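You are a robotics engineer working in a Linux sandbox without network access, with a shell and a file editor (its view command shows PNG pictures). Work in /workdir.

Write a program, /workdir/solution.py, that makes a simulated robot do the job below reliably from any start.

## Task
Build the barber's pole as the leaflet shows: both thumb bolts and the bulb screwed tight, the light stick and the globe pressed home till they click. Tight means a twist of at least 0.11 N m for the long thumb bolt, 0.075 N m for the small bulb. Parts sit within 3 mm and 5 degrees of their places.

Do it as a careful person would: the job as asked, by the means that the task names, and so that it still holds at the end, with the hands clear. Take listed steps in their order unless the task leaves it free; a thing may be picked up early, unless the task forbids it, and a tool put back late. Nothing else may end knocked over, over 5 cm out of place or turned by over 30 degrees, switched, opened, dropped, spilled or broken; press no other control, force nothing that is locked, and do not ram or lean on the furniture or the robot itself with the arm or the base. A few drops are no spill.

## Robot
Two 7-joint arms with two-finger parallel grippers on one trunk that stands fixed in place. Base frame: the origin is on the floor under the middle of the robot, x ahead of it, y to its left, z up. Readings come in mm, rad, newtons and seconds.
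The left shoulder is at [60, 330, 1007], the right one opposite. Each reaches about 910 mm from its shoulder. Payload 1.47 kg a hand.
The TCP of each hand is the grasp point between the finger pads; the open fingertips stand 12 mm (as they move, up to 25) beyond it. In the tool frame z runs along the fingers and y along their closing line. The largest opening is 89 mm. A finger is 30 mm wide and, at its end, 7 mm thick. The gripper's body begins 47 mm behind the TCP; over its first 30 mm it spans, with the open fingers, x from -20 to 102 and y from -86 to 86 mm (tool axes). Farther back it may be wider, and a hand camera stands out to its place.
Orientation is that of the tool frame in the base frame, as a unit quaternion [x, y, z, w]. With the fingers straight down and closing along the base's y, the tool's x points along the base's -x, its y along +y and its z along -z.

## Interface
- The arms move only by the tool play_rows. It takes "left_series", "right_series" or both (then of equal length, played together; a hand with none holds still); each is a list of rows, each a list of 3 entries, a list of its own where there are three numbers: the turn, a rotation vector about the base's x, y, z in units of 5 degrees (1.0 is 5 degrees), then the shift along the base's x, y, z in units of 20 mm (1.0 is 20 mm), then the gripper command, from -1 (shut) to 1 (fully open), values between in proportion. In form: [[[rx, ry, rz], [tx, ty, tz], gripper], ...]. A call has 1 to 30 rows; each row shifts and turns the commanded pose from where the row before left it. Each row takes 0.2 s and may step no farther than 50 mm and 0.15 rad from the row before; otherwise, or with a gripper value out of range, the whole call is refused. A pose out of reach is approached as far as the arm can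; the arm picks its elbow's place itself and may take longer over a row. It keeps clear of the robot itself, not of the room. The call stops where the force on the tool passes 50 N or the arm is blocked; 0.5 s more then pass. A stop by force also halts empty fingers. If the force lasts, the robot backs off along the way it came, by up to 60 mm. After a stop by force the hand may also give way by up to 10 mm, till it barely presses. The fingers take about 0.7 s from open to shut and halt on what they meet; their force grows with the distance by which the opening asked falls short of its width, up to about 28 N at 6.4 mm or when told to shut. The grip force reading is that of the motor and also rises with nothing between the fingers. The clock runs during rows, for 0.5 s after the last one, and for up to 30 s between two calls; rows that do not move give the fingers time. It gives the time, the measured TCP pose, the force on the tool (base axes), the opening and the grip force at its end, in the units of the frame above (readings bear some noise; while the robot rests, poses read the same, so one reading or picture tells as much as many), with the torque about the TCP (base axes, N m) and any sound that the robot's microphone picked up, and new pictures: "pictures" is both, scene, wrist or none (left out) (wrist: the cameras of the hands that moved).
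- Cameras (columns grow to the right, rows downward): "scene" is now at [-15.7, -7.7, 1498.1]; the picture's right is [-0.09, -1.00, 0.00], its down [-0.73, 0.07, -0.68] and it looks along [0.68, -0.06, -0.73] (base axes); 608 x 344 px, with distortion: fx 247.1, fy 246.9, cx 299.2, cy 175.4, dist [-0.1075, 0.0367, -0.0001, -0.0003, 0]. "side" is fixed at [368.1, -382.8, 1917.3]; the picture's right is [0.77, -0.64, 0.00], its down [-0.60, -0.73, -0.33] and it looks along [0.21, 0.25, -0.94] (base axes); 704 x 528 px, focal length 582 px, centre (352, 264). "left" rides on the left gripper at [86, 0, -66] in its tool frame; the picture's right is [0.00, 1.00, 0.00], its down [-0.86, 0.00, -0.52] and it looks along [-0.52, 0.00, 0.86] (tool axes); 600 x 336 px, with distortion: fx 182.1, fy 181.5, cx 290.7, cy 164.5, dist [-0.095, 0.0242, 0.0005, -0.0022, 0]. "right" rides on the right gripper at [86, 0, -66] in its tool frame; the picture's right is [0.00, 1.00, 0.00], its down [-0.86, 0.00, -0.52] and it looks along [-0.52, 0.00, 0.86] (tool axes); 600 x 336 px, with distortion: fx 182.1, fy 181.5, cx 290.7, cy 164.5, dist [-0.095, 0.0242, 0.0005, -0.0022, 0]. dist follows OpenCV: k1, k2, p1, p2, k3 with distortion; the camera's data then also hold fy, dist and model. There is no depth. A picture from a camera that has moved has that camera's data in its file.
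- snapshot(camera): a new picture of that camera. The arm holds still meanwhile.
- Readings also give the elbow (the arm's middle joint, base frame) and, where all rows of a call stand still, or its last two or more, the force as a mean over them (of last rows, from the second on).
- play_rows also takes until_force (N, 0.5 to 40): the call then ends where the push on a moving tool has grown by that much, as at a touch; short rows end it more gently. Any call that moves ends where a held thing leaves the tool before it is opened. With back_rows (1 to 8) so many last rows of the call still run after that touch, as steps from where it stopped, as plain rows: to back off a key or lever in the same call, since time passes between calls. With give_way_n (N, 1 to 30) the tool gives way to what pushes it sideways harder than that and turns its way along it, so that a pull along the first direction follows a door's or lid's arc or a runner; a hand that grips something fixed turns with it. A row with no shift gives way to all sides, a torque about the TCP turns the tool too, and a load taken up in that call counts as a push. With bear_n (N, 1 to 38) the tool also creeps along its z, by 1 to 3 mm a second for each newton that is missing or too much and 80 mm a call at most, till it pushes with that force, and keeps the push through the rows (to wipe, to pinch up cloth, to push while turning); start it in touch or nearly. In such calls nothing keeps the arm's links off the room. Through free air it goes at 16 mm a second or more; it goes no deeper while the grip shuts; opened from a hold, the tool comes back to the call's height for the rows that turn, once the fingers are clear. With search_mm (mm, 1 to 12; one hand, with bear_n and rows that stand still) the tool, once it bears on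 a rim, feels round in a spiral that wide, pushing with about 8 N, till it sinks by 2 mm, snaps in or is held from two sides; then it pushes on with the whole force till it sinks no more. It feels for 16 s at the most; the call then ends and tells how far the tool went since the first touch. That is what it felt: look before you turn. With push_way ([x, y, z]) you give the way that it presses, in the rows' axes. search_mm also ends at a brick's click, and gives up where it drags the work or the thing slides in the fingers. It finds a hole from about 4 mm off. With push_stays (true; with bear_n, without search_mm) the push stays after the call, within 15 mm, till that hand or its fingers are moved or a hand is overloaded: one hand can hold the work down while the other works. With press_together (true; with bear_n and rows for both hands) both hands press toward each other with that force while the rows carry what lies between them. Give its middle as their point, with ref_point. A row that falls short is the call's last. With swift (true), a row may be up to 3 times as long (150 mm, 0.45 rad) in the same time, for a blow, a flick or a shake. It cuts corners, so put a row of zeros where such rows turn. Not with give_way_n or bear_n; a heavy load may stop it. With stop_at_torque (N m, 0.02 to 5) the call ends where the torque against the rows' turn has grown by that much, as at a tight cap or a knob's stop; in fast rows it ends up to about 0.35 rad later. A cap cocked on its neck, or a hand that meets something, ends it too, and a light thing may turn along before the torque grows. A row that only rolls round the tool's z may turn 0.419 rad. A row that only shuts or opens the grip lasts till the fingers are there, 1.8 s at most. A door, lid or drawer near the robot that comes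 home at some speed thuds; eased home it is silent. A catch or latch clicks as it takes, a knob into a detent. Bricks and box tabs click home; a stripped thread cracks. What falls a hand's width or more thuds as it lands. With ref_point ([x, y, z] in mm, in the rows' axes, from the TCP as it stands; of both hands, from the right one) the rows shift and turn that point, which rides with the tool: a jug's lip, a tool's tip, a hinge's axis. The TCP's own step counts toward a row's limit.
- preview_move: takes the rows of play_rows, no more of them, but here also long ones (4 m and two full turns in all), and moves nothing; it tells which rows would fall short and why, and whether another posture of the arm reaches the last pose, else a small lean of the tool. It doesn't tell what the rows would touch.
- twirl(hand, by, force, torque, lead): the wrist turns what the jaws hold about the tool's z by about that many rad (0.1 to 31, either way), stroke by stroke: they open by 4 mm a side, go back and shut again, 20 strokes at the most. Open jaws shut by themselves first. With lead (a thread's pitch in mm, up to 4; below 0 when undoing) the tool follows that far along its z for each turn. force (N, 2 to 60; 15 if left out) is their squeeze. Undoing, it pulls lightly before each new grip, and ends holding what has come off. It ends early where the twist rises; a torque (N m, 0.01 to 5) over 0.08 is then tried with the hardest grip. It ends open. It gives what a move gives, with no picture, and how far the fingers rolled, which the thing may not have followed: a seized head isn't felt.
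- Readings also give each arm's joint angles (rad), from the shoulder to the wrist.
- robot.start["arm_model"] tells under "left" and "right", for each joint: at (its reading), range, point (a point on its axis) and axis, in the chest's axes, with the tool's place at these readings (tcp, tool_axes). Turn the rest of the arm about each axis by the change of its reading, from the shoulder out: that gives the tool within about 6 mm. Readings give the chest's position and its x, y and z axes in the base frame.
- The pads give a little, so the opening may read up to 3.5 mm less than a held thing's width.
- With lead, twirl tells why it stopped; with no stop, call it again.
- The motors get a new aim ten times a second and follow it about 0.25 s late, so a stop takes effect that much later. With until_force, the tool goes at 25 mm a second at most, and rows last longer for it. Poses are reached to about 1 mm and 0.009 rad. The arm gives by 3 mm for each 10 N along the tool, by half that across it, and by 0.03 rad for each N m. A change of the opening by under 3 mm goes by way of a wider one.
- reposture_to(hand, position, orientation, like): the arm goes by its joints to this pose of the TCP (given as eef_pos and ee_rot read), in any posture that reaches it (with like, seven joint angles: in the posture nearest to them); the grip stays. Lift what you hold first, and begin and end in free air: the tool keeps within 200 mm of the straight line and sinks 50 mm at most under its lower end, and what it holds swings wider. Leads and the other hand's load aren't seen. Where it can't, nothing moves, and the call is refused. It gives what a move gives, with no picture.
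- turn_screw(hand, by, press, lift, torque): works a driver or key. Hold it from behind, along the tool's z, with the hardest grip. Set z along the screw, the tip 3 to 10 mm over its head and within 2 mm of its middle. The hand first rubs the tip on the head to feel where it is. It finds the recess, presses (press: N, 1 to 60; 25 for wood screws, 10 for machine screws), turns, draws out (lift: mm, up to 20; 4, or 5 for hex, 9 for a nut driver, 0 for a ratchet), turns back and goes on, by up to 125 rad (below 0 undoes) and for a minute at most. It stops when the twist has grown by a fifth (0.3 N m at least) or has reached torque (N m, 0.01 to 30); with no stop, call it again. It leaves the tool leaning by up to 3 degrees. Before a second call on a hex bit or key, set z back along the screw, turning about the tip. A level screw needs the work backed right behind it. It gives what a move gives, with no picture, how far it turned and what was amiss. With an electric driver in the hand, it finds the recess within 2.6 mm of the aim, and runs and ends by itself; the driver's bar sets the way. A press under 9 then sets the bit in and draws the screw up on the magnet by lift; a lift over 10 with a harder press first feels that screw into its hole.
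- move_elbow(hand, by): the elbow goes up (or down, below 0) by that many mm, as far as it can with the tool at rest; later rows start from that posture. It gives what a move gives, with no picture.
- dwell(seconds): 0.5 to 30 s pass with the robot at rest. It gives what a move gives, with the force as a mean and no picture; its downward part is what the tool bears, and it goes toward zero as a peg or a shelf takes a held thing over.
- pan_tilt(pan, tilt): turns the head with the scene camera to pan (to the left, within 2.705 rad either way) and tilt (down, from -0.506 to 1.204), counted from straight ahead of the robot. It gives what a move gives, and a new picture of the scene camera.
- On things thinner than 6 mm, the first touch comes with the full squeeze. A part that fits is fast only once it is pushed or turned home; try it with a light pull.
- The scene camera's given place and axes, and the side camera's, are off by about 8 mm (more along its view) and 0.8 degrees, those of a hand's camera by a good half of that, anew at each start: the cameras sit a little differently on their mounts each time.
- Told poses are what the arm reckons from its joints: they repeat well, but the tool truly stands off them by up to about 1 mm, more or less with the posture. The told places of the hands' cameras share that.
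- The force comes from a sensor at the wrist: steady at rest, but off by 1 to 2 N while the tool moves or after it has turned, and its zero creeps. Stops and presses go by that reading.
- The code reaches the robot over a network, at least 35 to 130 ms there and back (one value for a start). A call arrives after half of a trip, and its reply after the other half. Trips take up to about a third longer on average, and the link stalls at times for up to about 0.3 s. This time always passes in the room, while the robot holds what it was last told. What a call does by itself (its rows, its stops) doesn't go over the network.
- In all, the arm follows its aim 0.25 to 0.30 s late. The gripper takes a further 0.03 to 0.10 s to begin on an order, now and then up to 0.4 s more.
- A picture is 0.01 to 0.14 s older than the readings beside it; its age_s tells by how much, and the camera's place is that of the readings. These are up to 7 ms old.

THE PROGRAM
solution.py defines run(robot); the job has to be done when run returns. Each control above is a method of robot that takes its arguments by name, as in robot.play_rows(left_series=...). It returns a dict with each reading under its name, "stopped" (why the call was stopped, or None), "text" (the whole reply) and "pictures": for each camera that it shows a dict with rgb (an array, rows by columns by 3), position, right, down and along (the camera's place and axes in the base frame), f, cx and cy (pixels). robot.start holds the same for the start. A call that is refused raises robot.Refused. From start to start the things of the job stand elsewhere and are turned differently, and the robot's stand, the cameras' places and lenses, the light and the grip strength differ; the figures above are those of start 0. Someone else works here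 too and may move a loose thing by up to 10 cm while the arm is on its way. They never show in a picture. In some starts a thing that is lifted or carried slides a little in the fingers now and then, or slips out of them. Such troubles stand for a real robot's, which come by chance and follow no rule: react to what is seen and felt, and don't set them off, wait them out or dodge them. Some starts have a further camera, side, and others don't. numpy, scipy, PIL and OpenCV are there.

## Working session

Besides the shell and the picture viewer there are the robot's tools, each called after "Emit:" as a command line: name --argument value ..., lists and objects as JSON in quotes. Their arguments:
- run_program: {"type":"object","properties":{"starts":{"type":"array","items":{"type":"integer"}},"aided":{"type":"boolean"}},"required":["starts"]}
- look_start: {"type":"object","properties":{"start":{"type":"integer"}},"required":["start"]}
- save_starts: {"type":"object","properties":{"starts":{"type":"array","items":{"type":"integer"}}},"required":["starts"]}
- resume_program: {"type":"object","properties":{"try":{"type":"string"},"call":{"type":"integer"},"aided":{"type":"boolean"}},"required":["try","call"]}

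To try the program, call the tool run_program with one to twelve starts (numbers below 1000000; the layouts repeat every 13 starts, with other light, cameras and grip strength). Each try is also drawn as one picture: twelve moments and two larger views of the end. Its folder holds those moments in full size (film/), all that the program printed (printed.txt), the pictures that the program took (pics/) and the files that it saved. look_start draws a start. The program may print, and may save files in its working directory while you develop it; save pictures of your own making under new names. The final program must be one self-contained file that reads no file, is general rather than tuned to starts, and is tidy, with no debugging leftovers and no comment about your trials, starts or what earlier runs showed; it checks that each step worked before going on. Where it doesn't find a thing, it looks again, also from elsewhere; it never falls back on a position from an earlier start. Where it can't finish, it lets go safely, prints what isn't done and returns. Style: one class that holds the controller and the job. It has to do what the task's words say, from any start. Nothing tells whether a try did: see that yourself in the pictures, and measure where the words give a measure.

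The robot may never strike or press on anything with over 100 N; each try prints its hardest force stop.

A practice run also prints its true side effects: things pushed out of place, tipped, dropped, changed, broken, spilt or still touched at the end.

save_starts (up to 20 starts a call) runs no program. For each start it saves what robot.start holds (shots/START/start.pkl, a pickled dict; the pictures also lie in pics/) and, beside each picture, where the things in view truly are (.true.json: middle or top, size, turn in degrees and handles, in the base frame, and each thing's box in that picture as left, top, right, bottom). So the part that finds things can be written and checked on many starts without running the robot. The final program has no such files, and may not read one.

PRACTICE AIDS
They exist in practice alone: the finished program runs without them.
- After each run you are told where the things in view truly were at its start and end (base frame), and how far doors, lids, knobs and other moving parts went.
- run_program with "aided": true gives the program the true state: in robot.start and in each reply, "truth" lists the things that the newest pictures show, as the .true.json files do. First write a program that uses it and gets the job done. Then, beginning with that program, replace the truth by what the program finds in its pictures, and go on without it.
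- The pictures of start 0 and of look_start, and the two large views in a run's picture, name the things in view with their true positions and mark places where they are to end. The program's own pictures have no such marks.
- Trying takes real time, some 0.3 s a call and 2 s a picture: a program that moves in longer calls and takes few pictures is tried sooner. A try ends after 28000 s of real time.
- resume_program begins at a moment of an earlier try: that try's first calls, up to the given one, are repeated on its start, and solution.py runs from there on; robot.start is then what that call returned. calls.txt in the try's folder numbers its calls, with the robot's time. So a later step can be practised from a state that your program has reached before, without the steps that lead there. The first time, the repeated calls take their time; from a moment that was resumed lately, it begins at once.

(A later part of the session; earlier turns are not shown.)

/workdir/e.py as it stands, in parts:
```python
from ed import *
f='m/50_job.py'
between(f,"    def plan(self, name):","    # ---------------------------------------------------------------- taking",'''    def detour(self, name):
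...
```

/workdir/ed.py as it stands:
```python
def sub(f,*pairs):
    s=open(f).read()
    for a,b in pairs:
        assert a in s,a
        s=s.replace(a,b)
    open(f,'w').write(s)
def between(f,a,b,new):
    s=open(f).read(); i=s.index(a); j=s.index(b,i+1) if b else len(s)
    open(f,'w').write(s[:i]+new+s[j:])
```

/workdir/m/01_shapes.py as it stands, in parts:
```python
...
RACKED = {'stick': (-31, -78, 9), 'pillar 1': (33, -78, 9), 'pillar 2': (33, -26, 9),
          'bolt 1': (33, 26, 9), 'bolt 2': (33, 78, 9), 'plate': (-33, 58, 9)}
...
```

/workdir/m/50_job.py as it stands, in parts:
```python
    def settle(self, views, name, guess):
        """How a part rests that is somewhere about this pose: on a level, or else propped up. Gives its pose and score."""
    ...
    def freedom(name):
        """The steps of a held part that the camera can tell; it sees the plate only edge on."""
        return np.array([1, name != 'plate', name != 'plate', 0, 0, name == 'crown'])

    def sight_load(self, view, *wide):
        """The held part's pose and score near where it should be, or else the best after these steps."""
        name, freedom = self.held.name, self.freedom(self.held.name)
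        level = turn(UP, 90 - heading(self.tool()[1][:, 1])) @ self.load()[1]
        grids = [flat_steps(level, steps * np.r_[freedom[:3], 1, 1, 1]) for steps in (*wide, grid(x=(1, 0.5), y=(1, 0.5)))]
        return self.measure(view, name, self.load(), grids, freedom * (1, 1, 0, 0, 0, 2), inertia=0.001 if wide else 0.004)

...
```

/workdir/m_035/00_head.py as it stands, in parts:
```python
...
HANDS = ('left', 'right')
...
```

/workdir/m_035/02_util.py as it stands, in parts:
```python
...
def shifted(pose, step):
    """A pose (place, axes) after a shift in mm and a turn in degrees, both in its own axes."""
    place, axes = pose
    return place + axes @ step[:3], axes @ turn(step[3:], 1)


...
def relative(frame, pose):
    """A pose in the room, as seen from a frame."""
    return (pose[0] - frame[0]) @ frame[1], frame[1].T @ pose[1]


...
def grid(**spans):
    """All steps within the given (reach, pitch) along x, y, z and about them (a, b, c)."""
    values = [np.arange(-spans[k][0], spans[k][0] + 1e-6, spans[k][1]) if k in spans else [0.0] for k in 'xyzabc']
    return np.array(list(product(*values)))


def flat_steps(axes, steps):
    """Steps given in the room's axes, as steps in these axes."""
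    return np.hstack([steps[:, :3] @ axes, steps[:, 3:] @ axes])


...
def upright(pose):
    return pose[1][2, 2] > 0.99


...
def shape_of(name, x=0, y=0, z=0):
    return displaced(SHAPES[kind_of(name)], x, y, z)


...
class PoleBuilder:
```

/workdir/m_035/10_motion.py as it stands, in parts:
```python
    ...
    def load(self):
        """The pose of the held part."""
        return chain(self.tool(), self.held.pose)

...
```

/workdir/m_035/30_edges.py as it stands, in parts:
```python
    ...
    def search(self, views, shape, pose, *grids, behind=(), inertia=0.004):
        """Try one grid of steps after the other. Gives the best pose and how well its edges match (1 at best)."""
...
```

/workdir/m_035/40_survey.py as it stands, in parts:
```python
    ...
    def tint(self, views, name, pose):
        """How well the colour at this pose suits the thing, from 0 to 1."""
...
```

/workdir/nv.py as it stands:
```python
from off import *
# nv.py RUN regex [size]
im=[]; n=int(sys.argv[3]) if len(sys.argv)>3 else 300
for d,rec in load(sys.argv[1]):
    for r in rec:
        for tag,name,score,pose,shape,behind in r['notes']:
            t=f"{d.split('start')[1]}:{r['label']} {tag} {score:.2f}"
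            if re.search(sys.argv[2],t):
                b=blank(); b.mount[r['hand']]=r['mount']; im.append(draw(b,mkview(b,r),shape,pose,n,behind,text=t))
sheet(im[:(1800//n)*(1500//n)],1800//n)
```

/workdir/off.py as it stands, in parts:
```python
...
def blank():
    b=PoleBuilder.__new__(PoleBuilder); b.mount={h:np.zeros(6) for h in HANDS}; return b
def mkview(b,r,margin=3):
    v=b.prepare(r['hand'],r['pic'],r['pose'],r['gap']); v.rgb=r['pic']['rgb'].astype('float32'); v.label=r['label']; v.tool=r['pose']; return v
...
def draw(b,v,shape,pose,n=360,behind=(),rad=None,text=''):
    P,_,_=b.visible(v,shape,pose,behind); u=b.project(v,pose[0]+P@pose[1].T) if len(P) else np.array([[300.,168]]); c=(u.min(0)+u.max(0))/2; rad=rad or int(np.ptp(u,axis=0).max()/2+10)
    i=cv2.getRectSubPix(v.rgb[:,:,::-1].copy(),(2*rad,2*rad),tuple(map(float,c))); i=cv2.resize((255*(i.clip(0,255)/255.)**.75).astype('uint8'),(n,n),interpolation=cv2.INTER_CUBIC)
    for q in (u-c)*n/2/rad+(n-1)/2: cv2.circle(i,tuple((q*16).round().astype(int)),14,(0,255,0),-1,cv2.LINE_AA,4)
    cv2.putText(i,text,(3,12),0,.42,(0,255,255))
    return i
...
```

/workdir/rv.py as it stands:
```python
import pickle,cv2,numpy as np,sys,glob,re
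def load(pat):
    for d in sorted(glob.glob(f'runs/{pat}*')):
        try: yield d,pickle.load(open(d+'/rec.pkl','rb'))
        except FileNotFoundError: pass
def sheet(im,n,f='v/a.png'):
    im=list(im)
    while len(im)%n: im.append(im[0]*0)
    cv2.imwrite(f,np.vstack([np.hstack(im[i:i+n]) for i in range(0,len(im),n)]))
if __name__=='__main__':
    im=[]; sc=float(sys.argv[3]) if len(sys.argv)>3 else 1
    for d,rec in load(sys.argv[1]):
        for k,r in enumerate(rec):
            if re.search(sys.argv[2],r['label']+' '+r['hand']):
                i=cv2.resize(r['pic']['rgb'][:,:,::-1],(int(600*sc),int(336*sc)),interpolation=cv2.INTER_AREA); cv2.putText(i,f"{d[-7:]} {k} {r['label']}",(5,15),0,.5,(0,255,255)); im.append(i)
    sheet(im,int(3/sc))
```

Emit:
run_program --starts '[171,172,173,174,166,167]' --aided true

```text
start 171: the program ran to its end; ended at 1889 s after 1095 calls; force stops 0; side effects: none; picture: runs/037_start171/film.png
truly, at the start (base frame, mm): drive ring middle [608.0, 335.0, 750.0], turned 22.0 degrees; striped drum middle [700.0, 300.0, 799.0], turned -157.0 degrees; top bush middle [547.0, 141.0, 748.0], turned 40.0 degrees; clear tube middle [698.0, 407.0, 815.0], turned 150.0 degrees; brass collar middle [542.0, 233.0, 749.0], turned -74.0 degrees; hollow pillar middle [714.0, -310.0, 820.0], turned -96.0 degrees; hollow pillar middle [709.0, -362.0, 820.0], turned -96.0 degrees; pole crown middle [706.0, 158.0, 759.0], turned -157.0 degrees; name plate middle [657.0, -220.0, 766.0], turned -96.0 degrees; light stick middle [646.0, -356.0, 813.0], turned -96.0 degrees; long thumb bolt middle [724.0, -207.0, 835.0], turned -96.0 degrees; long thumb bolt middle [719.0, -259.0, 835.0], turned -96.0 degrees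; small bulb middle [847.0, -191.0, 761.0], turned -31.0 degrees; white globe middle [561.0, -149.0, 772.0], turned 134.0 degrees; pomade tin middle [132.0, -500.0, 1119.0], turned 180.0 degrees; pomade tin lid middle [132.0, -500.0, 1127.0], turned 180.0 degrees
truly, at the end (base frame, mm): drive ring middle [700.0, 10.0, 793.0], turned 2.0 degrees; striped drum middle [700.0, 10.0, 847.0], turned 172.0 degrees; top bush middle [700.0, 9.0, 908.0], turned 30.0 degrees; clear tube middle [700.0, 10.0, 851.0], turned 103.0 degrees; brass collar middle [700.0, 10.0, 785.0], turned -75.0 degrees; hollow pillar middle [700.0, -35.0, 855.0], turned -40.0 degrees; hollow pillar middle [701.0, 55.0, 855.0], turned -90.0 degrees; pole crown middle [700.0, 10.0, 939.0], turned -90.0 degrees; name plate middle [655.0, 9.0, 793.0], turned -90.0 degrees; light stick middle [700.0, 10.0, 847.0], turned -45.0 degrees; long thumb bolt middle [700.0, -35.0, 869.0], turned -69.0 degrees; long thumb bolt middle [700.0, 55.0, 869.0], turned -75.0 degrees; small bulb middle [700.0, 10.0, 966.0], turned 41.0 degrees; white globe middle [700.0, 10.0, 976.0], turned -95.0 degrees; pop screen middle [660.0, 546.0, 824.0], turned -90.0 degrees; pole parts stand middle [684.0, -282.0, 774.0], turned -95.0 degrees
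d tube
d bulb
the globe does not go into its place
end {'tube': 13, 'bolt 1': 21, 'bulb': 15, 'globe': 99}

start 172: the program ran to its end; ended at 725 s after 394 calls; force stops 0; side effects: none; picture: runs/037_start172/film.png
truly, at the start (base frame, mm): drive ring middle [573.0, 279.0, 750.0], turned -13.0 degrees; striped drum middle [569.0, -5.0, 799.0], turned 164.0 degrees; top bush middle [749.0, 462.0, 748.0], turned -93.0 degrees; clear tube middle [592.0, 167.0, 815.0], turned 81.0 degrees; brass collar middle [675.0, 323.0, 749.0], turned -176.0 degrees; hollow pillar middle [734.0, -291.0, 820.0], turned -90.0 degrees; hollow pillar middle [734.0, -343.0, 820.0], turned -90.0 degrees; pole crown middle [712.0, 172.0, 759.0], turned -25.0 degrees; name plate middle [668.0, -207.0, 766.0], turned -90.0 degrees; light stick middle [670.0, -343.0, 813.0], turned -90.0 degrees; long thumb bolt middle [734.0, -187.0, 835.0], turned -90.0 degrees; long thumb bolt middle [734.0, -239.0, 835.0], turned -90.0 degrees; small bulb middle [867.0, -238.0, 761.0], turned -153.0 degrees; white globe middle [567.0, -163.0, 772.0], turned 97.0 degrees
truly, at the end (base frame, mm): drive ring middle [700.0, 10.0, 793.0], turned 43.0 degrees; striped drum middle [569.0, -5.0, 799.0], turned 164.0 degrees; top bush middle [749.0, 462.0, 748.0], turned -93.0 degrees; clear tube middle [592.0, 167.0, 815.0], turned 81.0 degrees; brass collar middle [675.0, 323.0, 749.0], turned -176.0 degrees; hollow pillar middle [734.0, -291.0, 820.0], turned -90.0 degrees; hollow pillar middle [733.0, -343.0, 820.0], turned -90.0 degrees; pole crown middle [712.0, 172.0, 759.0], turned -25.0 degrees; name plate middle [668.0, -207.0, 766.0], turned -90.0 degrees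; light stick middle [794.0, 28.0, 769.0], turned 163.0 degrees; long thumb bolt middle [734.0, -187.0, 835.0], turned -90.0 degrees; long thumb bolt middle [734.0, -239.0, 835.0], turned -90.0 degrees; small bulb middle [867.0, -238.0, 761.0], turned -153.0 degrees; white globe middle [567.0, -163.0, 772.0], turned 97.0 degrees; pop screen middle [660.0, 546.0, 824.0], turned -90.0 degrees; pole parts stand middle [701.0, -265.0, 774.0], turned -90.0 degrees
d ring
d stick
the stick slipped from the fingers
Stopped: the stick could not be fitted. Not done: fit the stick, fit the drum, fit the bush, fit the tube, fit the collar, fit the pillar 1, fit the pillar 2, fit the crown, fit the bolt 1, fit the bolt 2, fit the bulb, fit the globe, fit the plate, tighten the bolt 1, tighten the bolt 2, tighten the bulb
end {'stick': 19}

start 173: the program ran to its end; ended at 1147 s after 648 calls; force stops 0; side effects: bp globe is still touched; picture: runs/037_start173/film.png
truly, at the start (base frame, mm): drive ring middle [781.0, -158.0, 750.0], turned -112.0 degrees; striped drum middle [822.0, -266.0, 799.0], turned 97.0 degrees; top bush middle [732.0, -223.0, 748.0], turned 77.0 degrees; clear tube middle [636.0, -227.0, 815.0], turned -133.0 degrees; brass collar middle [728.0, -48.0, 749.0], turned -68.0 degrees; hollow pillar middle [285.0, -576.0, 820.0], turned -131.0 degrees; hollow pillar middle [251.0, -615.0, 820.0], turned -131.0 degrees; pole crown middle [727.0, -370.0, 759.0], turned -12.0 degrees; name plate middle [289.0, -469.0, 766.0], turned -131.0 degrees; light stick middle [202.0, -573.0, 813.0], turned -131.0 degrees; long thumb bolt middle [352.0, -497.0, 835.0], turned -131.0 degrees; long thumb bolt middle [318.0, -536.0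, 835.0], turned -131.0 degrees; small bulb middle [402.0, -719.0, 761.0], turned -117.0 degrees; white globe middle [499.0, -309.0, 772.0], turned -90.0 degrees; pole parts stand middle [277.0, -534.0, 774.0], turned -131.0 degrees; pole base middle [537.0, -453.0, 769.0], turned -135.0 degrees
truly, at the end (base frame, mm): drive ring middle [537.0, -453.0, 793.0], turned -111.0 degrees; striped drum middle [537.0, -453.0, 847.0], turned 78.0 degrees; top bush middle [537.0, -452.0, 908.0], turned 118.0 degrees; clear tube middle [537.0, -453.0, 851.0], turned -163.0 degrees; brass collar middle [537.0, -453.0, 785.0], turned -129.0 degrees; hollow pillar middle [505.0, -485.0, 855.0], turned -95.0 degrees; hollow pillar middle [570.0, -421.0, 855.0], turned 115.0 degrees; pole crown middle [538.0, -453.0, 939.0], turned 45.0 degrees; name plate middle [289.0, -469.0, 766.0], turned -131.0 degrees; light stick middle [537.0, -453.0, 847.0], turned -164.0 degrees; long thumb bolt middle [506.0, -484.0, 869.0], turned -80.0 degrees; long thumb bolt middle [569.0, -421.0, 869.0], turned -128.0 degrees; small bulb middle [461.0, -589.0, 751.0], turned -59.0 degrees; white globe middle [473.0, -448.0, 1041.0], turned -100.0 degrees; pole base middle [537.0, -453.0, 769.0], turned -135.0 degrees; pole parts stand middle [277.0, -534.0, 774.0], turned -131.0 degrees
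d bulb
the fingers did not close on the bulb
the bulb is not where it was
the bulb is not between the fingers
the fingers did not close on the bulb
the bulb is not where it was
too many bulb
FAILED globe ValueError('not enough values to unpack (expected 2, got 0)')

start 174: the program ran to its end; ended at 1567 s after 858 calls; force stops 0; side effects: none; picture: runs/037_start174/film.png
truly, at the start (base frame, mm): drive ring middle [649.0, -129.0, 750.0], turned -35.0 degrees; striped drum middle [538.0, 166.0, 799.0], turned -66.0 degrees; top bush middle [554.0, 321.0, 748.0], turned -30.0 degrees; clear tube middle [807.0, 436.0, 815.0], turned 110.0 degrees; brass collar middle [632.0, 332.0, 749.0], turned 94.0 degrees; hollow pillar middle [739.0, -300.0, 820.0], turned -80.0 degrees; hollow pillar middle [749.0, -351.0, 820.0], turned -80.0 degrees; pole crown middle [670.0, 188.0, 759.0], turned 147.0 degrees; name plate middle [660.0, -229.0, 766.0], turned -80.0 degrees; light stick middle [686.0, -363.0, 813.0], turned -80.0 degrees; long thumb bolt middle [721.0, -198.0, 835.0], turned -80.0 degrees; long thumb bolt middle [730.0, -249.0, 835.0], turned -80.0 degrees; small bulb middle [559.0, -34.0, 761.0], turned -8.0 degrees; white globe middle [862.0, -90.0, 772.0], turned 129.0 degrees; pomade tin lid middle [132.0, -500.0, 1127.0], turned 180.0 degrees; pomade tin middle [132.0, -500.0, 1119.0], turned 180.0 degrees
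truly, at the end (base frame, mm): drive ring middle [699.0, 9.0, 793.0], turned -33.0 degrees; striped drum middle [699.0, 9.0, 847.0], turned -76.0 degrees; top bush middle [699.0, 10.0, 908.0], turned -60.0 degrees; clear tube middle [700.0, 9.0, 851.0], turned 73.0 degrees; brass collar middle [700.0, 9.0, 785.0], turned 65.0 degrees; hollow pillar middle [700.0, -36.0, 855.0], turned -40.0 degrees; hollow pillar middle [700.0, 55.0, 855.0], turned -79.0 degrees; pole crown middle [700.0, 10.0, 939.0], turned 89.0 degrees; name plate middle [655.0, 10.0, 793.0], turned -90.0 degrees; light stick middle [700.0, 10.0, 847.0], turned -50.0 degrees; long thumb bolt middle [700.0, -35.0, 869.0], turned -61.0 degrees; long thumb bolt middle [700.0, 55.0, 869.0], turned -72.0 degrees; small bulb middle [700.0, 10.0, 966.0], turned -165.0 degrees; white globe middle [700.0, 10.0, 976.0], turned 35.0 degrees; pop screen middle [660.0, 546.0, 824.0], turned -90.0 degrees; pole parts stand middle [702.0, -280.0, 774.0], turned -80.0 degrees
d tube
d bulb
the fingers did not close on the bulb
d globe
end {'tube': 13, 'bulb': 15, 'globe': 17, 'plate': 13}

start 166: the program ran to its end; ended at 1647 s after 856 calls; force stops 0; side effects: none; picture: runs/037_start166/film.png
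truly, at the start (base frame, mm): drive ring middle [586.0, 307.0, 750.0], turned 97.0 degrees; striped drum middle [719.0, 345.0, 799.0], turned -14.0 degrees; top bush middle [817.0, -1.0, 748.0], turned 34.0 degrees; clear tube middle [590.0, 396.0, 815.0], turned 109.0 degrees; brass collar middle [588.0, 189.0, 749.0], turned 75.0 degrees; hollow pillar middle [749.0, -257.0, 820.0], turned -119.0 degrees; hollow pillar middle [724.0, -302.0, 820.0], turned -119.0 degrees; pole crown middle [726.0, 153.0, 759.0], turned 164.0 degrees; name plate middle [731.0, -152.0, 766.0], turned -119.0 degrees; light stick middle [667.0, -272.0, 813.0], turned -119.0 degrees; long thumb bolt middle [799.0, -166.0, 835.0], turned -119.0 degrees; long thumb bolt middle [774.0, -211.0, 835.0], turned -119.0 degrees; small bulb middle [607.0, -436.0, 761.0], turned 21.0 degrees; white globe middle [589.0, -332.0, 772.0], turned -179.0 degrees; pomade tin middle [132.0, -500.0, 1119.0], turned 180.0 degrees; pomade tin lid middle [132.0, -500.0, 1127.0], turned 180.0 degrees
truly, at the end (base frame, mm): drive ring middle [699.0, 10.0, 793.0], turned 66.0 degrees; striped drum middle [699.0, 10.0, 847.0], turned -59.0 degrees; top bush middle [699.0, 10.0, 908.0], turned 25.0 degrees; clear tube middle [700.0, 10.0, 851.0], turned 69.0 degrees; brass collar middle [699.0, 10.0, 785.0], turned 53.0 degrees; hollow pillar middle [700.0, -35.0, 855.0], turned -41.0 degrees; hollow pillar middle [700.0, 54.0, 855.0], turned -120.0 degrees; pole crown middle [700.0, 10.0, 939.0], turned 89.0 degrees; name plate middle [655.0, 10.0, 793.0], turned -91.0 degrees; light stick middle [700.0, 10.0, 847.0], turned -99.0 degrees; long thumb bolt middle [700.0, -35.0, 869.0], turned -115.0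 degrees; long thumb bolt middle [700.0, 55.0, 869.0], turned -82.0 degrees; small bulb middle [700.0, 10.0, 966.0], turned -43.0 degrees; white globe middle [700.0, 10.0, 976.0], turned -118.0 degrees; pop screen middle [660.0, 546.0, 824.0], turned -90.0 degrees; pomade tin middle [132.0, -500.0, 1119.0], turned 180.0 degrees
the drum slipped from the fingers
the crown slipped from the fingers
d bulb
d globe
end {'drum': 13, 'bulb': 15}

start 167: the program ran to its end; ended at 2189 s after 1166 calls; force stops 0; side effects: bp globe on the floor; picture: runs/037_start167/film.png
truly, at the start (base frame, mm): drive ring middle [707.0, 243.0, 750.0], turned -150.0 degrees; striped drum middle [786.0, 238.0, 799.0], turned 126.0 degrees; top bush middle [625.0, 321.0, 748.0], turned -47.0 degrees; clear tube middle [678.0, 455.0, 815.0], turned -68.0 degrees; brass collar middle [540.0, 334.0, 749.0], turned 120.0 degrees; hollow pillar middle [607.0, -293.0, 820.0], turned -111.0 degrees; hollow pillar middle [589.0, -342.0, 820.0], turned -111.0 degrees; pole crown middle [591.0, 161.0, 759.0], turned 119.0 degrees; name plate middle [575.0, -191.0, 766.0], turned -111.0 degrees; light stick middle [529.0, -319.0, 813.0], turned -111.0 degrees; long thumb bolt middle [644.0, -196.0, 835.0], turned -111.0 degrees; long thumb bolt middle [626.0, -245.0, 835.0], turned -111.0 degrees; small bulb middle [853.0, -228.0, 761.0], turned -49.0 degrees; white globe middle [549.0, -60.0, 772.0], turned -154.0 degrees
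truly, at the end (base frame, mm): drive ring middle [700.0, 10.0, 793.0], turned -160.0 degrees; striped drum middle [699.0, 10.0, 847.0], turned -145.0 degrees; top bush middle [700.0, 10.0, 908.0], turned -75.0 degrees; clear tube middle [701.0, 10.0, 851.0], turned -138.0 degrees; brass collar middle [702.0, 10.0, 785.0], turned 110.0 degrees; hollow pillar middle [700.0, -35.0, 855.0], turned -44.0 degrees; hollow pillar middle [700.0, 55.0, 855.0], turned -109.0 degrees; pole crown middle [700.0, 10.0, 939.0], turned 90.0 degrees; name plate middle [667.0, 10.0, 793.0], turned -91.0 degrees; light stick middle [700.0, 10.0, 847.0], turned -79.0 degrees; long thumb bolt middle [700.0, -35.0, 869.0], turned -98.0 degrees; long thumb bolt middle [700.0, 55.0, 869.0], turned -69.0 degrees; small bulb middle [700.0, 10.0, 966.0], turned -23.0 degrees; white globe middle [275.0, -400.0, 27.0], turned 170.0 degrees; pole parts stand middle [585.0, -257.0, 774.0], turned -111.0 degrees; pop screen middle [660.0, 546.0, 824.0], turned -90.0 degrees
d drum
d bulb
d globe
the globe is not to be seen
Stopped: there is no way to take the plate. Not done: fit the globe, fit the plate
end {'drum': 13, 'plate': 51}
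```

```bash
cd /workdir; grep -v '^\[[0-9]* [0-9]*\]    \.' runs/037_start167/log.txt | sed -n '/PLAN plate/,$p' | cut -c1-140 | head -22; python nv.py 037_start167 'plate (hold|mouth|seat)' 300
```

```text
[863 1703] PLAN plate left  lean 60 take -21 put 0 0.1s None cant 0 w50
[868 1730] sight plate  0.65 [ 575.3 -192.   749. ] tilt [0. 0.] yaw -20.9 T[-0.3  1.   0. ] y-21 t0
[871 1734] sight plate  0.57 [ 572.5 -190.2  749. ] tilt [0. 0.] yaw -20.4 T[ 2.5 -0.8  0. ] y-21 t0
[873 1736] hold plate  0.00 [ 572.5 -190.8  749. ] tilt [0. 0.] yaw -20.4 T[ 2.5 -0.2 -0. ] y-21 t0
[876 1744] hold plate  0.40 [588.3   9.1 806. ] tilt [-0.   0.1] yaw 0.1 T[ 4.7 -0.1 -0. ] y0 t0
[876 1744] pole base  0.46 [700.3   9.4 739.6] tilt [0. 0.] yaw 0.2 T[-0.3  0.6  0.4] y0 t0
[876 1744] mouth base  0.00 [700.7   9.5 739.6] tilt [0. 0.] yaw 0.0 T[-0.7  0.5  0.4] y0 t0
[909 1784] pole base  0.38 [699.2  10.  739.6] tilt [0. 0.] yaw 0.0 T[ 0.8 -0.   0.4] y0 t0
[909 1784] seat plate dz 7.5 0.43 [654.2  11.9 783.1] tilt [-0. -0.] yaw 0.1 T[ 8.8 -2.9 -7.1] y0 t0
[925 1802] examine plate  0.54 [649.9  11.9 783.1] tilt [-0. -0.] yaw 0.1 T[13.1 -2.9 -7.1] y0 t0
[925 1802]     mid [649.9  11.9 800.1] az -112 tilt 0.0
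[958 1844] scan rack 0.40 [ 587.7 -256.8  739.6] [0. 0. 1.] yaw -20  2nd 0.11 6.1s
[958 1844] scan plate 0.09 [ 525.2 -336.8  739.6] [0. 0. 1.] yaw 52 T[137.8 345.8  36.4] y0 t0 2nd 0.06 5.9s
[974 1879] examine plate  0.34 [ 541.  -347.2  740. ] tilt [0. 0.] yaw 70.0 T[122.  356.2  36. ] y0 t0
[974 1879]     mid [ 541.  -347.2  757. ] az 0 tilt 0.0
[974 1879] scan plate 0.39 [633.7  -6.8 739.6] [0. 0. 1.] yaw 8 T[29.3 15.8 36.4] y0 t0 2nd 0.38 2.3s
[990 1908] examine plate  0.47 [645.7  -5.8 739.6] tilt [0. 0.] yaw 18.0 T[17.3 14.8 36.4] y0 t0
[990 1908]     mid [645.7  -5.8 756.6] az 0 tilt 0.0
[990 1908] PLAN plate left  lean 60 take 0 put 0 0.1s None cant -0 w50
[996 1929] sight plate  0.53 [654.1   9.3 783.1] tilt [-0. -0.] yaw 0.1 T[ 8.9 -0.3 -7.1] y0 t0
[999 1933] sight plate  0.51 [653.1   8.8 783.1] tilt [-0. -0.] yaw 0.1 T[ 9.9  0.2 -7.1] y0 t0
[1001 1935] hold plate  0.00 [653.    8.9 783.1] tilt [-0.  0.] yaw 0.1 T[10.   0.1 -7.1] y0 t0
```

View /workdir/v/a.png

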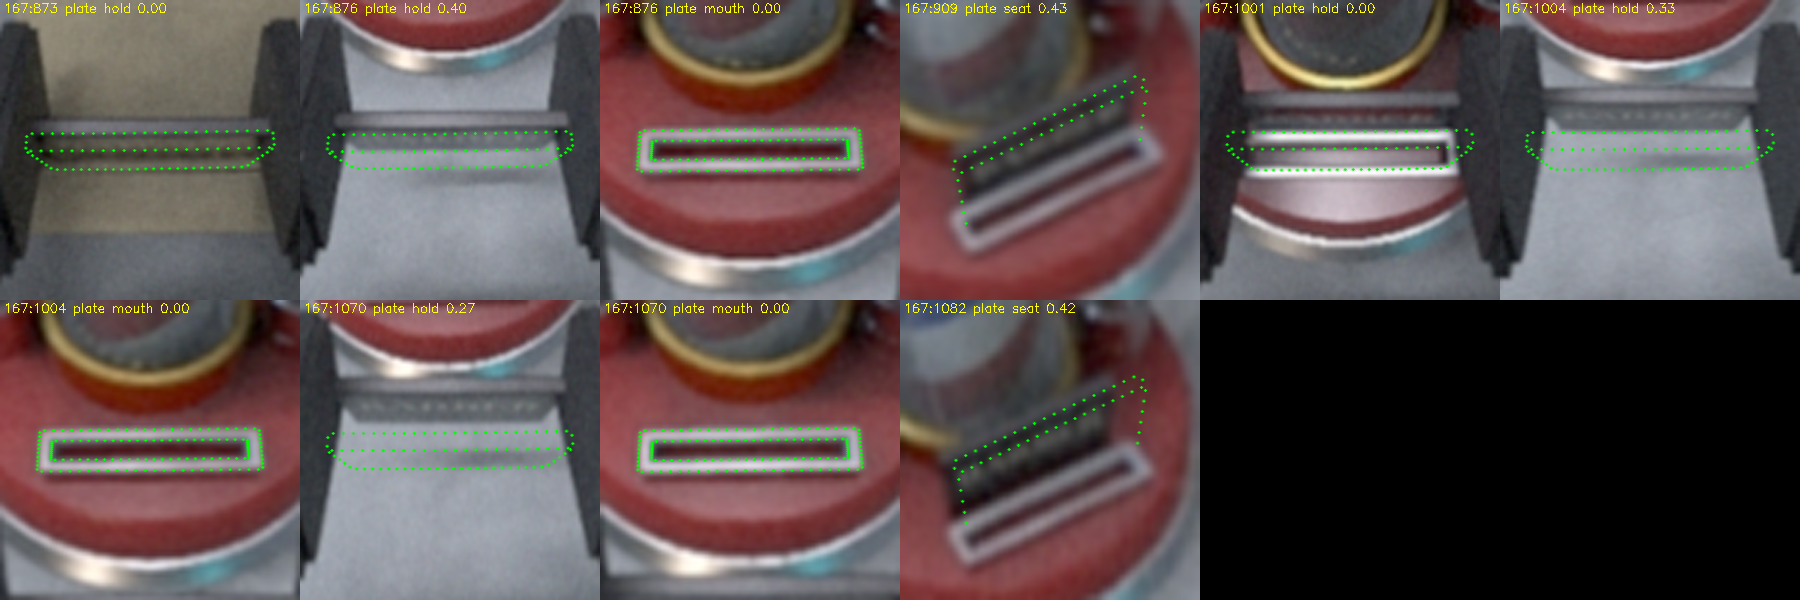

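```bash
cd /workdir && cat > t38.py <<'E'
from off import *
import pickle,os
if not os.path.exists('plate.pkl'):
    D=[]
    for pat in ('02[6-9]','03'):
      for d,rec in load(pat):
        R=[(d[5:8]+':'+d.split('start')[1],r,n) for r in rec for n in r['notes'] if n[1]=='plate' and n[0] in('sight','hold')][:4]
        if [n[0] for _,_,n in R]==['sight','sight','hold','hold']: D.append(R)
    pickle.dump(D,open('plate.pkl','wb'))
D=pickle.load(open('plate.pkl','rb'))
if __name__=='__main__':
  print(len(D)); xs=np.arange(-7,7.1,.5); k=0; dd=[]
  for R in D:
    out=[]; odd=False
    for tag,r,(t,name,score,pose,shape,behind) in R:
        b=blank(); b.mount[r['hand']]=r['mount']; v=mkview(b,r)
        rack=shape_of('rack',*np.negative(RACKED[name])) if len(out)<3 else ()
        s=np.array([b.search([v],shape,shifted(pose,np.r_[x,0,0,0,0,0]),grid(),behind=rack)[1] for x in xs])
        near=s[abs(xs)<=1].max(); o=np.where(abs(xs)>1.6,s,-1); out.append(f'{near:.2f}|{o.max():.2f}@{xs[o.argmax()]:+.1f}'); odd|=o.max()>near-.04
    d=relative(R[0][2][3],R[1][2][3])[0][0]; e=relative(R[1][2][3],R[2][2][3])[0][0]; f=relative(relative(R[2][1]['pose'],R[2][2][3]),relative(R[3][1]['pose'],R[3][2][3]))[0][0]; dd.append((d,e,f))
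    if odd or max(abs(d),abs(e),abs(f))>1.7: print(tag,r['hand'][0],*out,f'{d:.1f} {e:.1f} {f:.1f}')
  print(np.mean(dd,0),np.std(dd,0))
E
python t38.py
```

```text
44
027:55 r 0.61|0.50@-4.5 0.54|0.53@-3.5 0.55|0.44@-3.0 0.61|0.38@-4.0 -0.1 -0.0 -0.1
027:59 r 0.65|0.63@-4.0 0.68|0.49@-6.0 0.54|0.34@-3.5 0.60|0.50@-3.5 0.2 0.3 0.1
029:100 r 0.63|0.61@-4.0 0.65|0.46@-3.0 0.55|0.39@-2.0 0.64|0.53@-3.5 0.3 -0.7 1.0
029:101 l 0.62|0.58@+3.0 0.59|0.63@+3.5 0.51|0.53@+3.5 0.41|0.59@+5.0 0.7 0.3 -1.5
029:102 l 0.62|0.53@+4.0 0.56|0.55@-2.0 0.48|0.41@-3.5 0.53|0.46@-5.0 2.7 1.7 0.0
029:103 r 0.60|0.57@-4.0 0.62|0.45@-3.0 0.52|0.42@-3.0 0.64|0.40@-3.5 0.3 0.2 -0.8
029:104 r 0.68|0.55@+3.0 0.56|0.55@+3.5 0.51|0.55@+3.5 0.44|0.56@+5.0 0.3 0.0 -1.2
029:105 r 0.62|0.54@-3.0 0.59|0.53@-3.5 0.53|0.52@-3.5 0.65|0.44@-5.0 0.1 0.2 -0.3
029:106 r 0.70|0.49@+3.5 0.58|0.43@+3.0 0.49|0.37@+3.0 0.35|0.37@+7.0 -2.7 -0.3 3.4
029:107 r 0.70|0.47@-3.5 0.67|0.60@-3.5 0.51|0.53@-2.0 0.65|0.43@-5.0 -0.0 -1.0 0.9
032:129 r 0.68|0.51@-3.0 0.54|0.50@-2.0 0.49|0.46@+3.5 0.57|0.42@-4.5 -1.6 -1.9 3.4
033:140 l 0.58|0.60@-3.5 0.67|0.50@-5.0 0.51|0.43@-3.5 0.62|0.42@-3.5 0.5 0.1 -0.0
033:142 r 0.59|0.49@-4.0 0.55|0.54@-3.5 0.55|0.51@-3.5 0.62|0.41@-4.5 -0.1 0.2 -0.5
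033:144 r 0.58|0.47@-4.5 0.53|0.57@-2.0 0.56|0.50@-3.5 0.62|0.44@-4.5 -1.3 1.1 0.1
033:145 r 0.59|0.47@-3.0 0.54|0.53@-2.0 0.56|0.44@-3.5 0.63|0.43@-5.0 -1.6 1.7 0.1
034:149 r 0.67|0.67@-4.0 0.66|0.49@-6.0 0.55|0.41@-3.0 0.61|0.53@-3.5 0.1 0.2 0.3
034:154 l 0.59|0.45@-3.0 0.60|0.60@-3.5 0.52|0.49@-3.5 0.60|0.44@-5.0 -0.1 0.2 -0.2
035:156 r 0.56|0.66@-4.5 0.71|0.53@-3.0 0.51|0.44@-3.0 0.60|0.46@-3.5 -0.1 0.1 -0.9
035:157 r 0.64|0.42@-3.0 0.66|0.53@-3.5 0.52|0.52@-3.5 0.59|0.41@-5.0 0.1 0.4 -0.1
035:158 r 0.64|0.53@-3.0 0.53|0.58@-2.0 0.51|0.42@-3.5 0.62|0.39@-5.0 -1.4 1.6 -0.3
035:161 r 0.65|0.57@-3.0 0.48|0.58@-2.0 0.54|0.51@-3.5 0.63|0.47@-5.0 -1.4 0.6 0.2
035:162 r 0.62|0.60@-3.5 0.69|0.58@-3.5 0.55|0.54@-3.5 0.61|0.45@-5.0 -0.1 0.2 -0.2
035:163 r 0.64|0.62@-4.0 0.58|0.52@-3.5 0.54|0.51@-3.5 0.60|0.39@+3.5 0.3 0.3 0.0
036:159 r 0.64|0.53@-3.5 0.50|0.53@-2.0 0.52|0.49@-3.5 0.58|0.40@-5.0 -1.6 1.5 -0.2
036:164 r 0.67|0.55@-3.0 0.70|0.58@-3.5 0.59|0.57@-3.5 0.66|0.47@-5.0 -0.4 0.2 -0.2
036:169 r 0.65|0.57@-4.0 0.64|0.55@-3.5 0.51|0.50@-3.5 0.61|0.40@-5.0 0.3 0.2 -0.9
036:170 r 0.58|0.44@-4.0 0.61|0.53@-3.5 0.53|0.52@-3.5 0.62|0.43@+3.5 0.2 0.3 0.1
037:167 l 0.66|0.45@+3.5 0.58|0.60@+3.5 0.48|0.52@+3.5 0.45|0.60@+5.0 -3.3 0.2 -1.3
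037:171 r 0.70|0.48@-4.5 0.61|0.62@-3.5 0.48|0.49@-3.5 0.60|0.45@-5.0 -0.0 0.2 -0.2
[-0.26  0.24 -0.07] [0.95 0.66 0.93]
```

```bash
cd /workdir && python - <<'E'
from ed import *
sub('m/50_job.py',("""        grids = [flat_steps(level, steps * np.r_[freedom[:3], 1, 1, 1]) for steps in (*wide, grid(x=(1, 0.5), y=(1, 0.5)))]
""","""        near = grid(x=(11 if name == 'plate' else 1, 0.5), y=(1, 0.5))
        grids = [flat_steps(level, steps * np.r_[freedom[:3], 1, 1, 1]) for steps in (*wide, near)]
"""))
E
cat > t39.py <<'E'
from t38 import *
class C(PoleBuilder):
    def tool(s,h=None): return s.T
extra=[(d[5:8]+':'+d.split('start')[1],r,n) for pat in('037_start167','036_start168','032_start135','031_start116','034_start152') for d,rec in load(pat) for r in rec for n in r['notes'] if n[:2]==('hold','plate') and n[2]]
out=[]
for tag,r,n in [R[3] for R in D]+extra:
    b=C.__new__(C); b.mount={h:r['mount'] for h in HANDS}; b.T=r['pose']; b.held=SimpleNamespace(name='plate',pose=relative(b.T,n[3]))
    p,s=b.sight_load(mkview(b,r)); x=relative(n[3],p)[0][0]
    if abs(x)>.8 or s<.5: out.append(f'{tag} {x:+.1f} {n[2]:.2f}>{s:.2f}')
print('; '.join(out))
E
python t39.py; grep -v '^\[[0-9]* [0-9]*\]    \.' runs/037_start173/log.txt | sed -n '/DROP bulb/,$p' | grep -E 'PLAN|sight|examine|mid|MOVED' | cut -c1-150 | head -30
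```

```text
029:101 +5.0 0.37>0.61; 029:104 +4.8 0.44>0.56; 029:106 +7.9 0.22>0.53; 037:167 +4.8 0.40>0.60; 037:167 +4.8 0.40>0.60; 037:167 +9.7 0.33>0.47; 037:167 +11.9 0.27>0.39; 032:135 -3.3 0.47>0.53
[401 707] examine bulb  0.06 [ 400.8 -731.   740. ] tilt [0. 0.] yaw -16.4 C[459.0, -586.0, 751.0] y-53 t90
[401 707]     mid [ 400.8 -731.   761.2] az 0 tilt 0.0
[445 788] examine bulb  0.43 [ 464.9 -579.4  740. ] tilt [0. 0.] yaw -0.4 C[459.0, -586.0, 751.0] y-53 t90
[445 788]     mid [ 464.9 -579.4  761.2] az 0 tilt 0.0
[445 788] PLAN bulb right  lean 30 take -30 put 30 0.4s None cant 0 w23
[450 807] sight bulb  0.50 [ 472.4 -582.   740. ] tilt [0. 0.] yaw -0.4 C[459.0, -586.0, 751.0] y-53 t90
[454 812] sight bulb  0.42 [ 475.7 -583.7  740. ] tilt [0. 0.] yaw -0.4 C[459.0, -586.0, 751.0] y-53 t90
[455 813]   MOVED small bulb [ 459. -586.  751.] [ 456. -584.  751.] tilt 90 tcp [ 468.9 -579.5  789.3]
[501 889] examine bulb  0.40 [ 461.5 -576.6  740. ] tilt [0. 0.] yaw -0.4 C[456.0, -584.0, 751.0] y-51 t90
[501 889]     mid [ 461.5 -576.6  761.2] az 0 tilt 0.0
[501 889] PLAN bulb right  lean 30 take -50 put 30 0.4s None cant 0 w23
[506 908] sight bulb  0.44 [ 467.3 -580.1  740. ] tilt [0. 0.] yaw -0.4 C[456.0, -584.0, 751.0] y-51 t90
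[510 913] sight bulb  0.22 [ 471.3 -582.9  740. ] tilt [0. 0.] yaw -0.4 C[456.0, -584.0, 751.0] y-51 t90
[527 930] examine bulb  0.42 [ 461.7 -576.7  740. ] tilt [0. 0.] yaw -0.4 C[456.0, -584.0, 751.0] y-51 t90
[527 930]     mid [ 461.7 -576.7  761.2] az 0 tilt 0.0
[527 930] PLAN bulb right  lean 30 take -10 put 30 0.2s None cant 0 w23
[532 947] sight bulb  0.52 [ 468.3 -576.3  740. ] tilt [0. 0.] yaw -0.4 C[456.0, -584.0, 751.0] y-51 t90
[536 952] sight bulb  0.42 [ 472.2 -579.7  740. ] tilt [0. 0.] yaw -0.4 C[456.0, -584.0, 751.0] y-51 t90
[553 971] examine bulb  0.41 [ 462.2 -576.7  740. ] tilt [0. 0.] yaw 0.8 C[456.0, -584.0, 751.0] y-51 t90
[553 971]     mid [ 462.2 -576.7  761.2] az 0 tilt 0.0
[553 971] PLAN bulb right  lean 30 take 11 put 30 0.5s None cant 0 w23
[558 988] sight bulb  0.52 [ 467.2 -574.7  740. ] tilt [0. 0.] yaw 0.8 C[456.0, -584.0, 751.0] y-51 t90
[562 993] sight bulb  0.40 [ 470.4 -575.5  740. ] tilt [0. 0.] yaw 0.8 C[456.0, -584.0, 751.0] y-51 t90
[564 996]   MOVED small bulb [ 457. -584.  751.] [ 461. -589.  751.] tilt 90 tcp [ 463.3 -574.6  789.8]
[609 1069] examine bulb  0.38 [ 467.3 -583.1  740. ] tilt [0. 0.] yaw 0.0 C[461.0, -589.0, 751.0] y-59 t90
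[609 1069]     mid [ 467.3 -583.1  761.2] az 0 tilt 0.0
[609 1069] PLAN bulb right  lean 15 take 0 put 30 1.0s None cant 0 w23
[614 1088] sight bulb  0.56 [ 480.5 -582.3  740. ] tilt [0. 0.] yaw 0.0 C[461.0, -589.0, 751.0] y-59 t90
[618 1094] sight bulb  0.18 [ 479.3 -586.4  740. ] tilt [0. 0.] yaw 0.0 C[461.0, -589.0, 751.0] y-59 t90
[635 1112] examine bulb  0.42 [ 467.9 -582.9  740. ] tilt [0. 0.] yaw -2.4 C[461.0, -589.0, 751.0] y-59 t90
```

```bash
cd /workdir && grep 'hold plate' runs/032_start135/log.txt | cut -c1-130; cat > t40.py <<'E'
from off import *
import pickle,os
if not os.path.exists('bulb.pkl'):
    D=[]
    for d,rec in load('03'):
        k=0
        for i,r in enumerate(rec):
            if 'exam' in r and r['exam'][0]=='bulb':
                n=[n for n in r['notes'] if n[0]=='examine'][-1]
                if n[2]>.27 and r['exam'][2]>=3 and k<2: k+=1; D.append((d[5:8]+':'+d.split('start')[1],rec[i+1-r['exam'][2]:i+1],r['exam'],n))
    pickle.dump(D,open('bulb.pkl','wb'))
D=pickle.load(open('bulb.pkl','rb'))
def setup(R,ex):
    b=blank(); b.mount[R[-1]['hand']]=R[-1]['mount']; b.table,b.things,b.fitted=ex[3:6]; b.clutter=[]
    return b,[mkview(b,r) for r in R]
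if __name__=='__main__':
  im=[]; P=[]
  for tag,R,ex,n in D:
    b,V=setup(R,ex); T=[t for r in R for t in r['truth'] if t['name']=='small bulb']; res=[]
    for want in (True,False):
        b.tint=lambda v,name,p: PoleBuilder.tint(b,v,name,p)*(upright(p)==want); res.append(b.settle(V,'bulb',ex[1]))
    p=res[1][0]; P.append(res); print(tag,T and T[-1]['tilt'],f"stand {res[0][1]:.2f} lie {res[1][1]:.2f} tint {PoleBuilder.tint(b,V,'bulb',p):.2f} tilt {np.degrees(np.arccos(p[1][2,2])):.0f}",T and (p[0]+21*p[1][:,2]-T[-1]['centre']).round(),end=' | ')
    im.append(draw(b,V[len(im)%len(V)],shape_of('bulb'),p,225,text=tag))
  pickle.dump(P,open('bulbp.pkl','wb')); sheet(im[:16],8)
E
python t40.py
```

```text
[758 1307] hold plate  0.00 [ 659.6 -230.6  749. ] tilt [ 0. -0.] yaw 10.2 T[ 0.4  1.6 -0. ] y10 t0
[839 1455] hold plate  0.00 [ 642.9 -261.2  741.7] tilt [-56. -12.] yaw -168.2 C[628.0, -264.0, 742.0] y-78 t90
[850 1482] hold plate  0.47 [593.4   8.1 805.2] tilt [-0.1 -0.2] yaw 0.1 T[-0.4  0.9 -2.2] y180 t0
030:109 90 stand 0.29 lie 0.33 tint 1.00 tilt 90 [ 1.  0. -2.] | 030:109 90 stand 0.18 lie 0.34 tint 0.99 tilt 90 [ 1.  0. -2.] | 030:110 90 stand 0.35 lie 0.38 tint 0.99 tilt 90 [1. 1. 1.] | 030:110 90 stand 0.35 lie 0.38 tint 0.99 tilt 90 [1. 1. 1.] | 030:111 90 stand 0.22 lie 0.42 tint 0.99 tilt 90 [-2. -0. -0.] | 030:111 90 stand 0.22 lie 0.37 tint 1.00 tilt 90 [-2. -2. -0.] | 030:112 90 stand 0.15 lie 0.33 tint 0.93 tilt 90 [ 0.  0. -0.] | 030:112 90 stand 0.21 lie 0.35 tint 0.96 tilt 90 [ 1.  0. -0.] | 030:114 0 stand 0.56 lie 0.06 tint 0.31 tilt 90 [  6. -14. -10.] | 030:114 2 stand 0.45 lie 0.08 tint 0.60 tilt 90 [  -3.  -11. -220.] | 030:115 90 stand 0.19 lie 0.40 tint 1.00 tilt 90 [-1.  1.  1.] | 030:115 90 stand 0.18 lie 0.42 tint 1.00 tilt 90 [-0.  1.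  1.] | 031:116 0 stand 0.52 lie 0.05 tint 0.30 tilt 90 [-3. -8. -9.] | 031:116 0 stand 0.54 lie 0.05 tint 0.30 tilt 90 [-4. -8. -9.] | 031:117 90 stand 0.20 lie 0.37 tint 1.00 tilt 90 [-1.  0. -0.] | 031:118 90 stand 0.18 lie 0.42 tint 0.99 tilt 90 [ 0. -1.  1.] | 031:118 90 stand 0.26 lie 0.40 tint 1.00 tilt 90 [ 1. -1.  1.] | 031:119 90 stand 0.17 lie 0.38 tint 0.98 tilt 90 [-0.  1. -0.] | 033:140 [] stand 0.30 lie 0.36 tint 1.00 tilt 90 [] | 033:142 [] stand 0.35 lie 0.43 tint 0.99 tilt 90 [] | 034:153 [] stand 0.16 lie 0.40 tint 1.00 tilt 90 [] | 036:166 [] stand 0.22 lie 0.33 tint 1.00 tilt 90 [] | 037:166 0 stand 0.32 lie 0.13 tint 0.93 tilt 90 [ -0. -15. -10.] | 037:166 0 stand 0.35 lie 0.16 tint 0.87 tilt 90 [ -4. -16. -19.] | 037:167 0 stand 0.55 lie 0.06 tint 0.45 tilt 90 [  5.  -4. -10.] | 037:171 90 stand 0.16 lie 0.31 tint 0.98 tilt 90 [-0. -1. -1.] | 037:171 90 stand 0.15 lie 0.30 tint 0.99 tilt 90 [-0. -1. -1.] | 037:173 90 stand 0.43 lie 0.36 tint 0.99 tilt 90 [-0. -1. -0.] | 037:173 90 stand 0.40 lie 0.34 tint 1.00 tilt 90 [-1.  2. -0.] | 037:174 90 stand 0.33 lie 0.33 tint 1.00 tilt 90 [ 2.  0. -1.] | 037:174 90 stand 0.33 lie 0.33 tint 1.00 tilt 90 [ 2.  0. -1.] | 
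```

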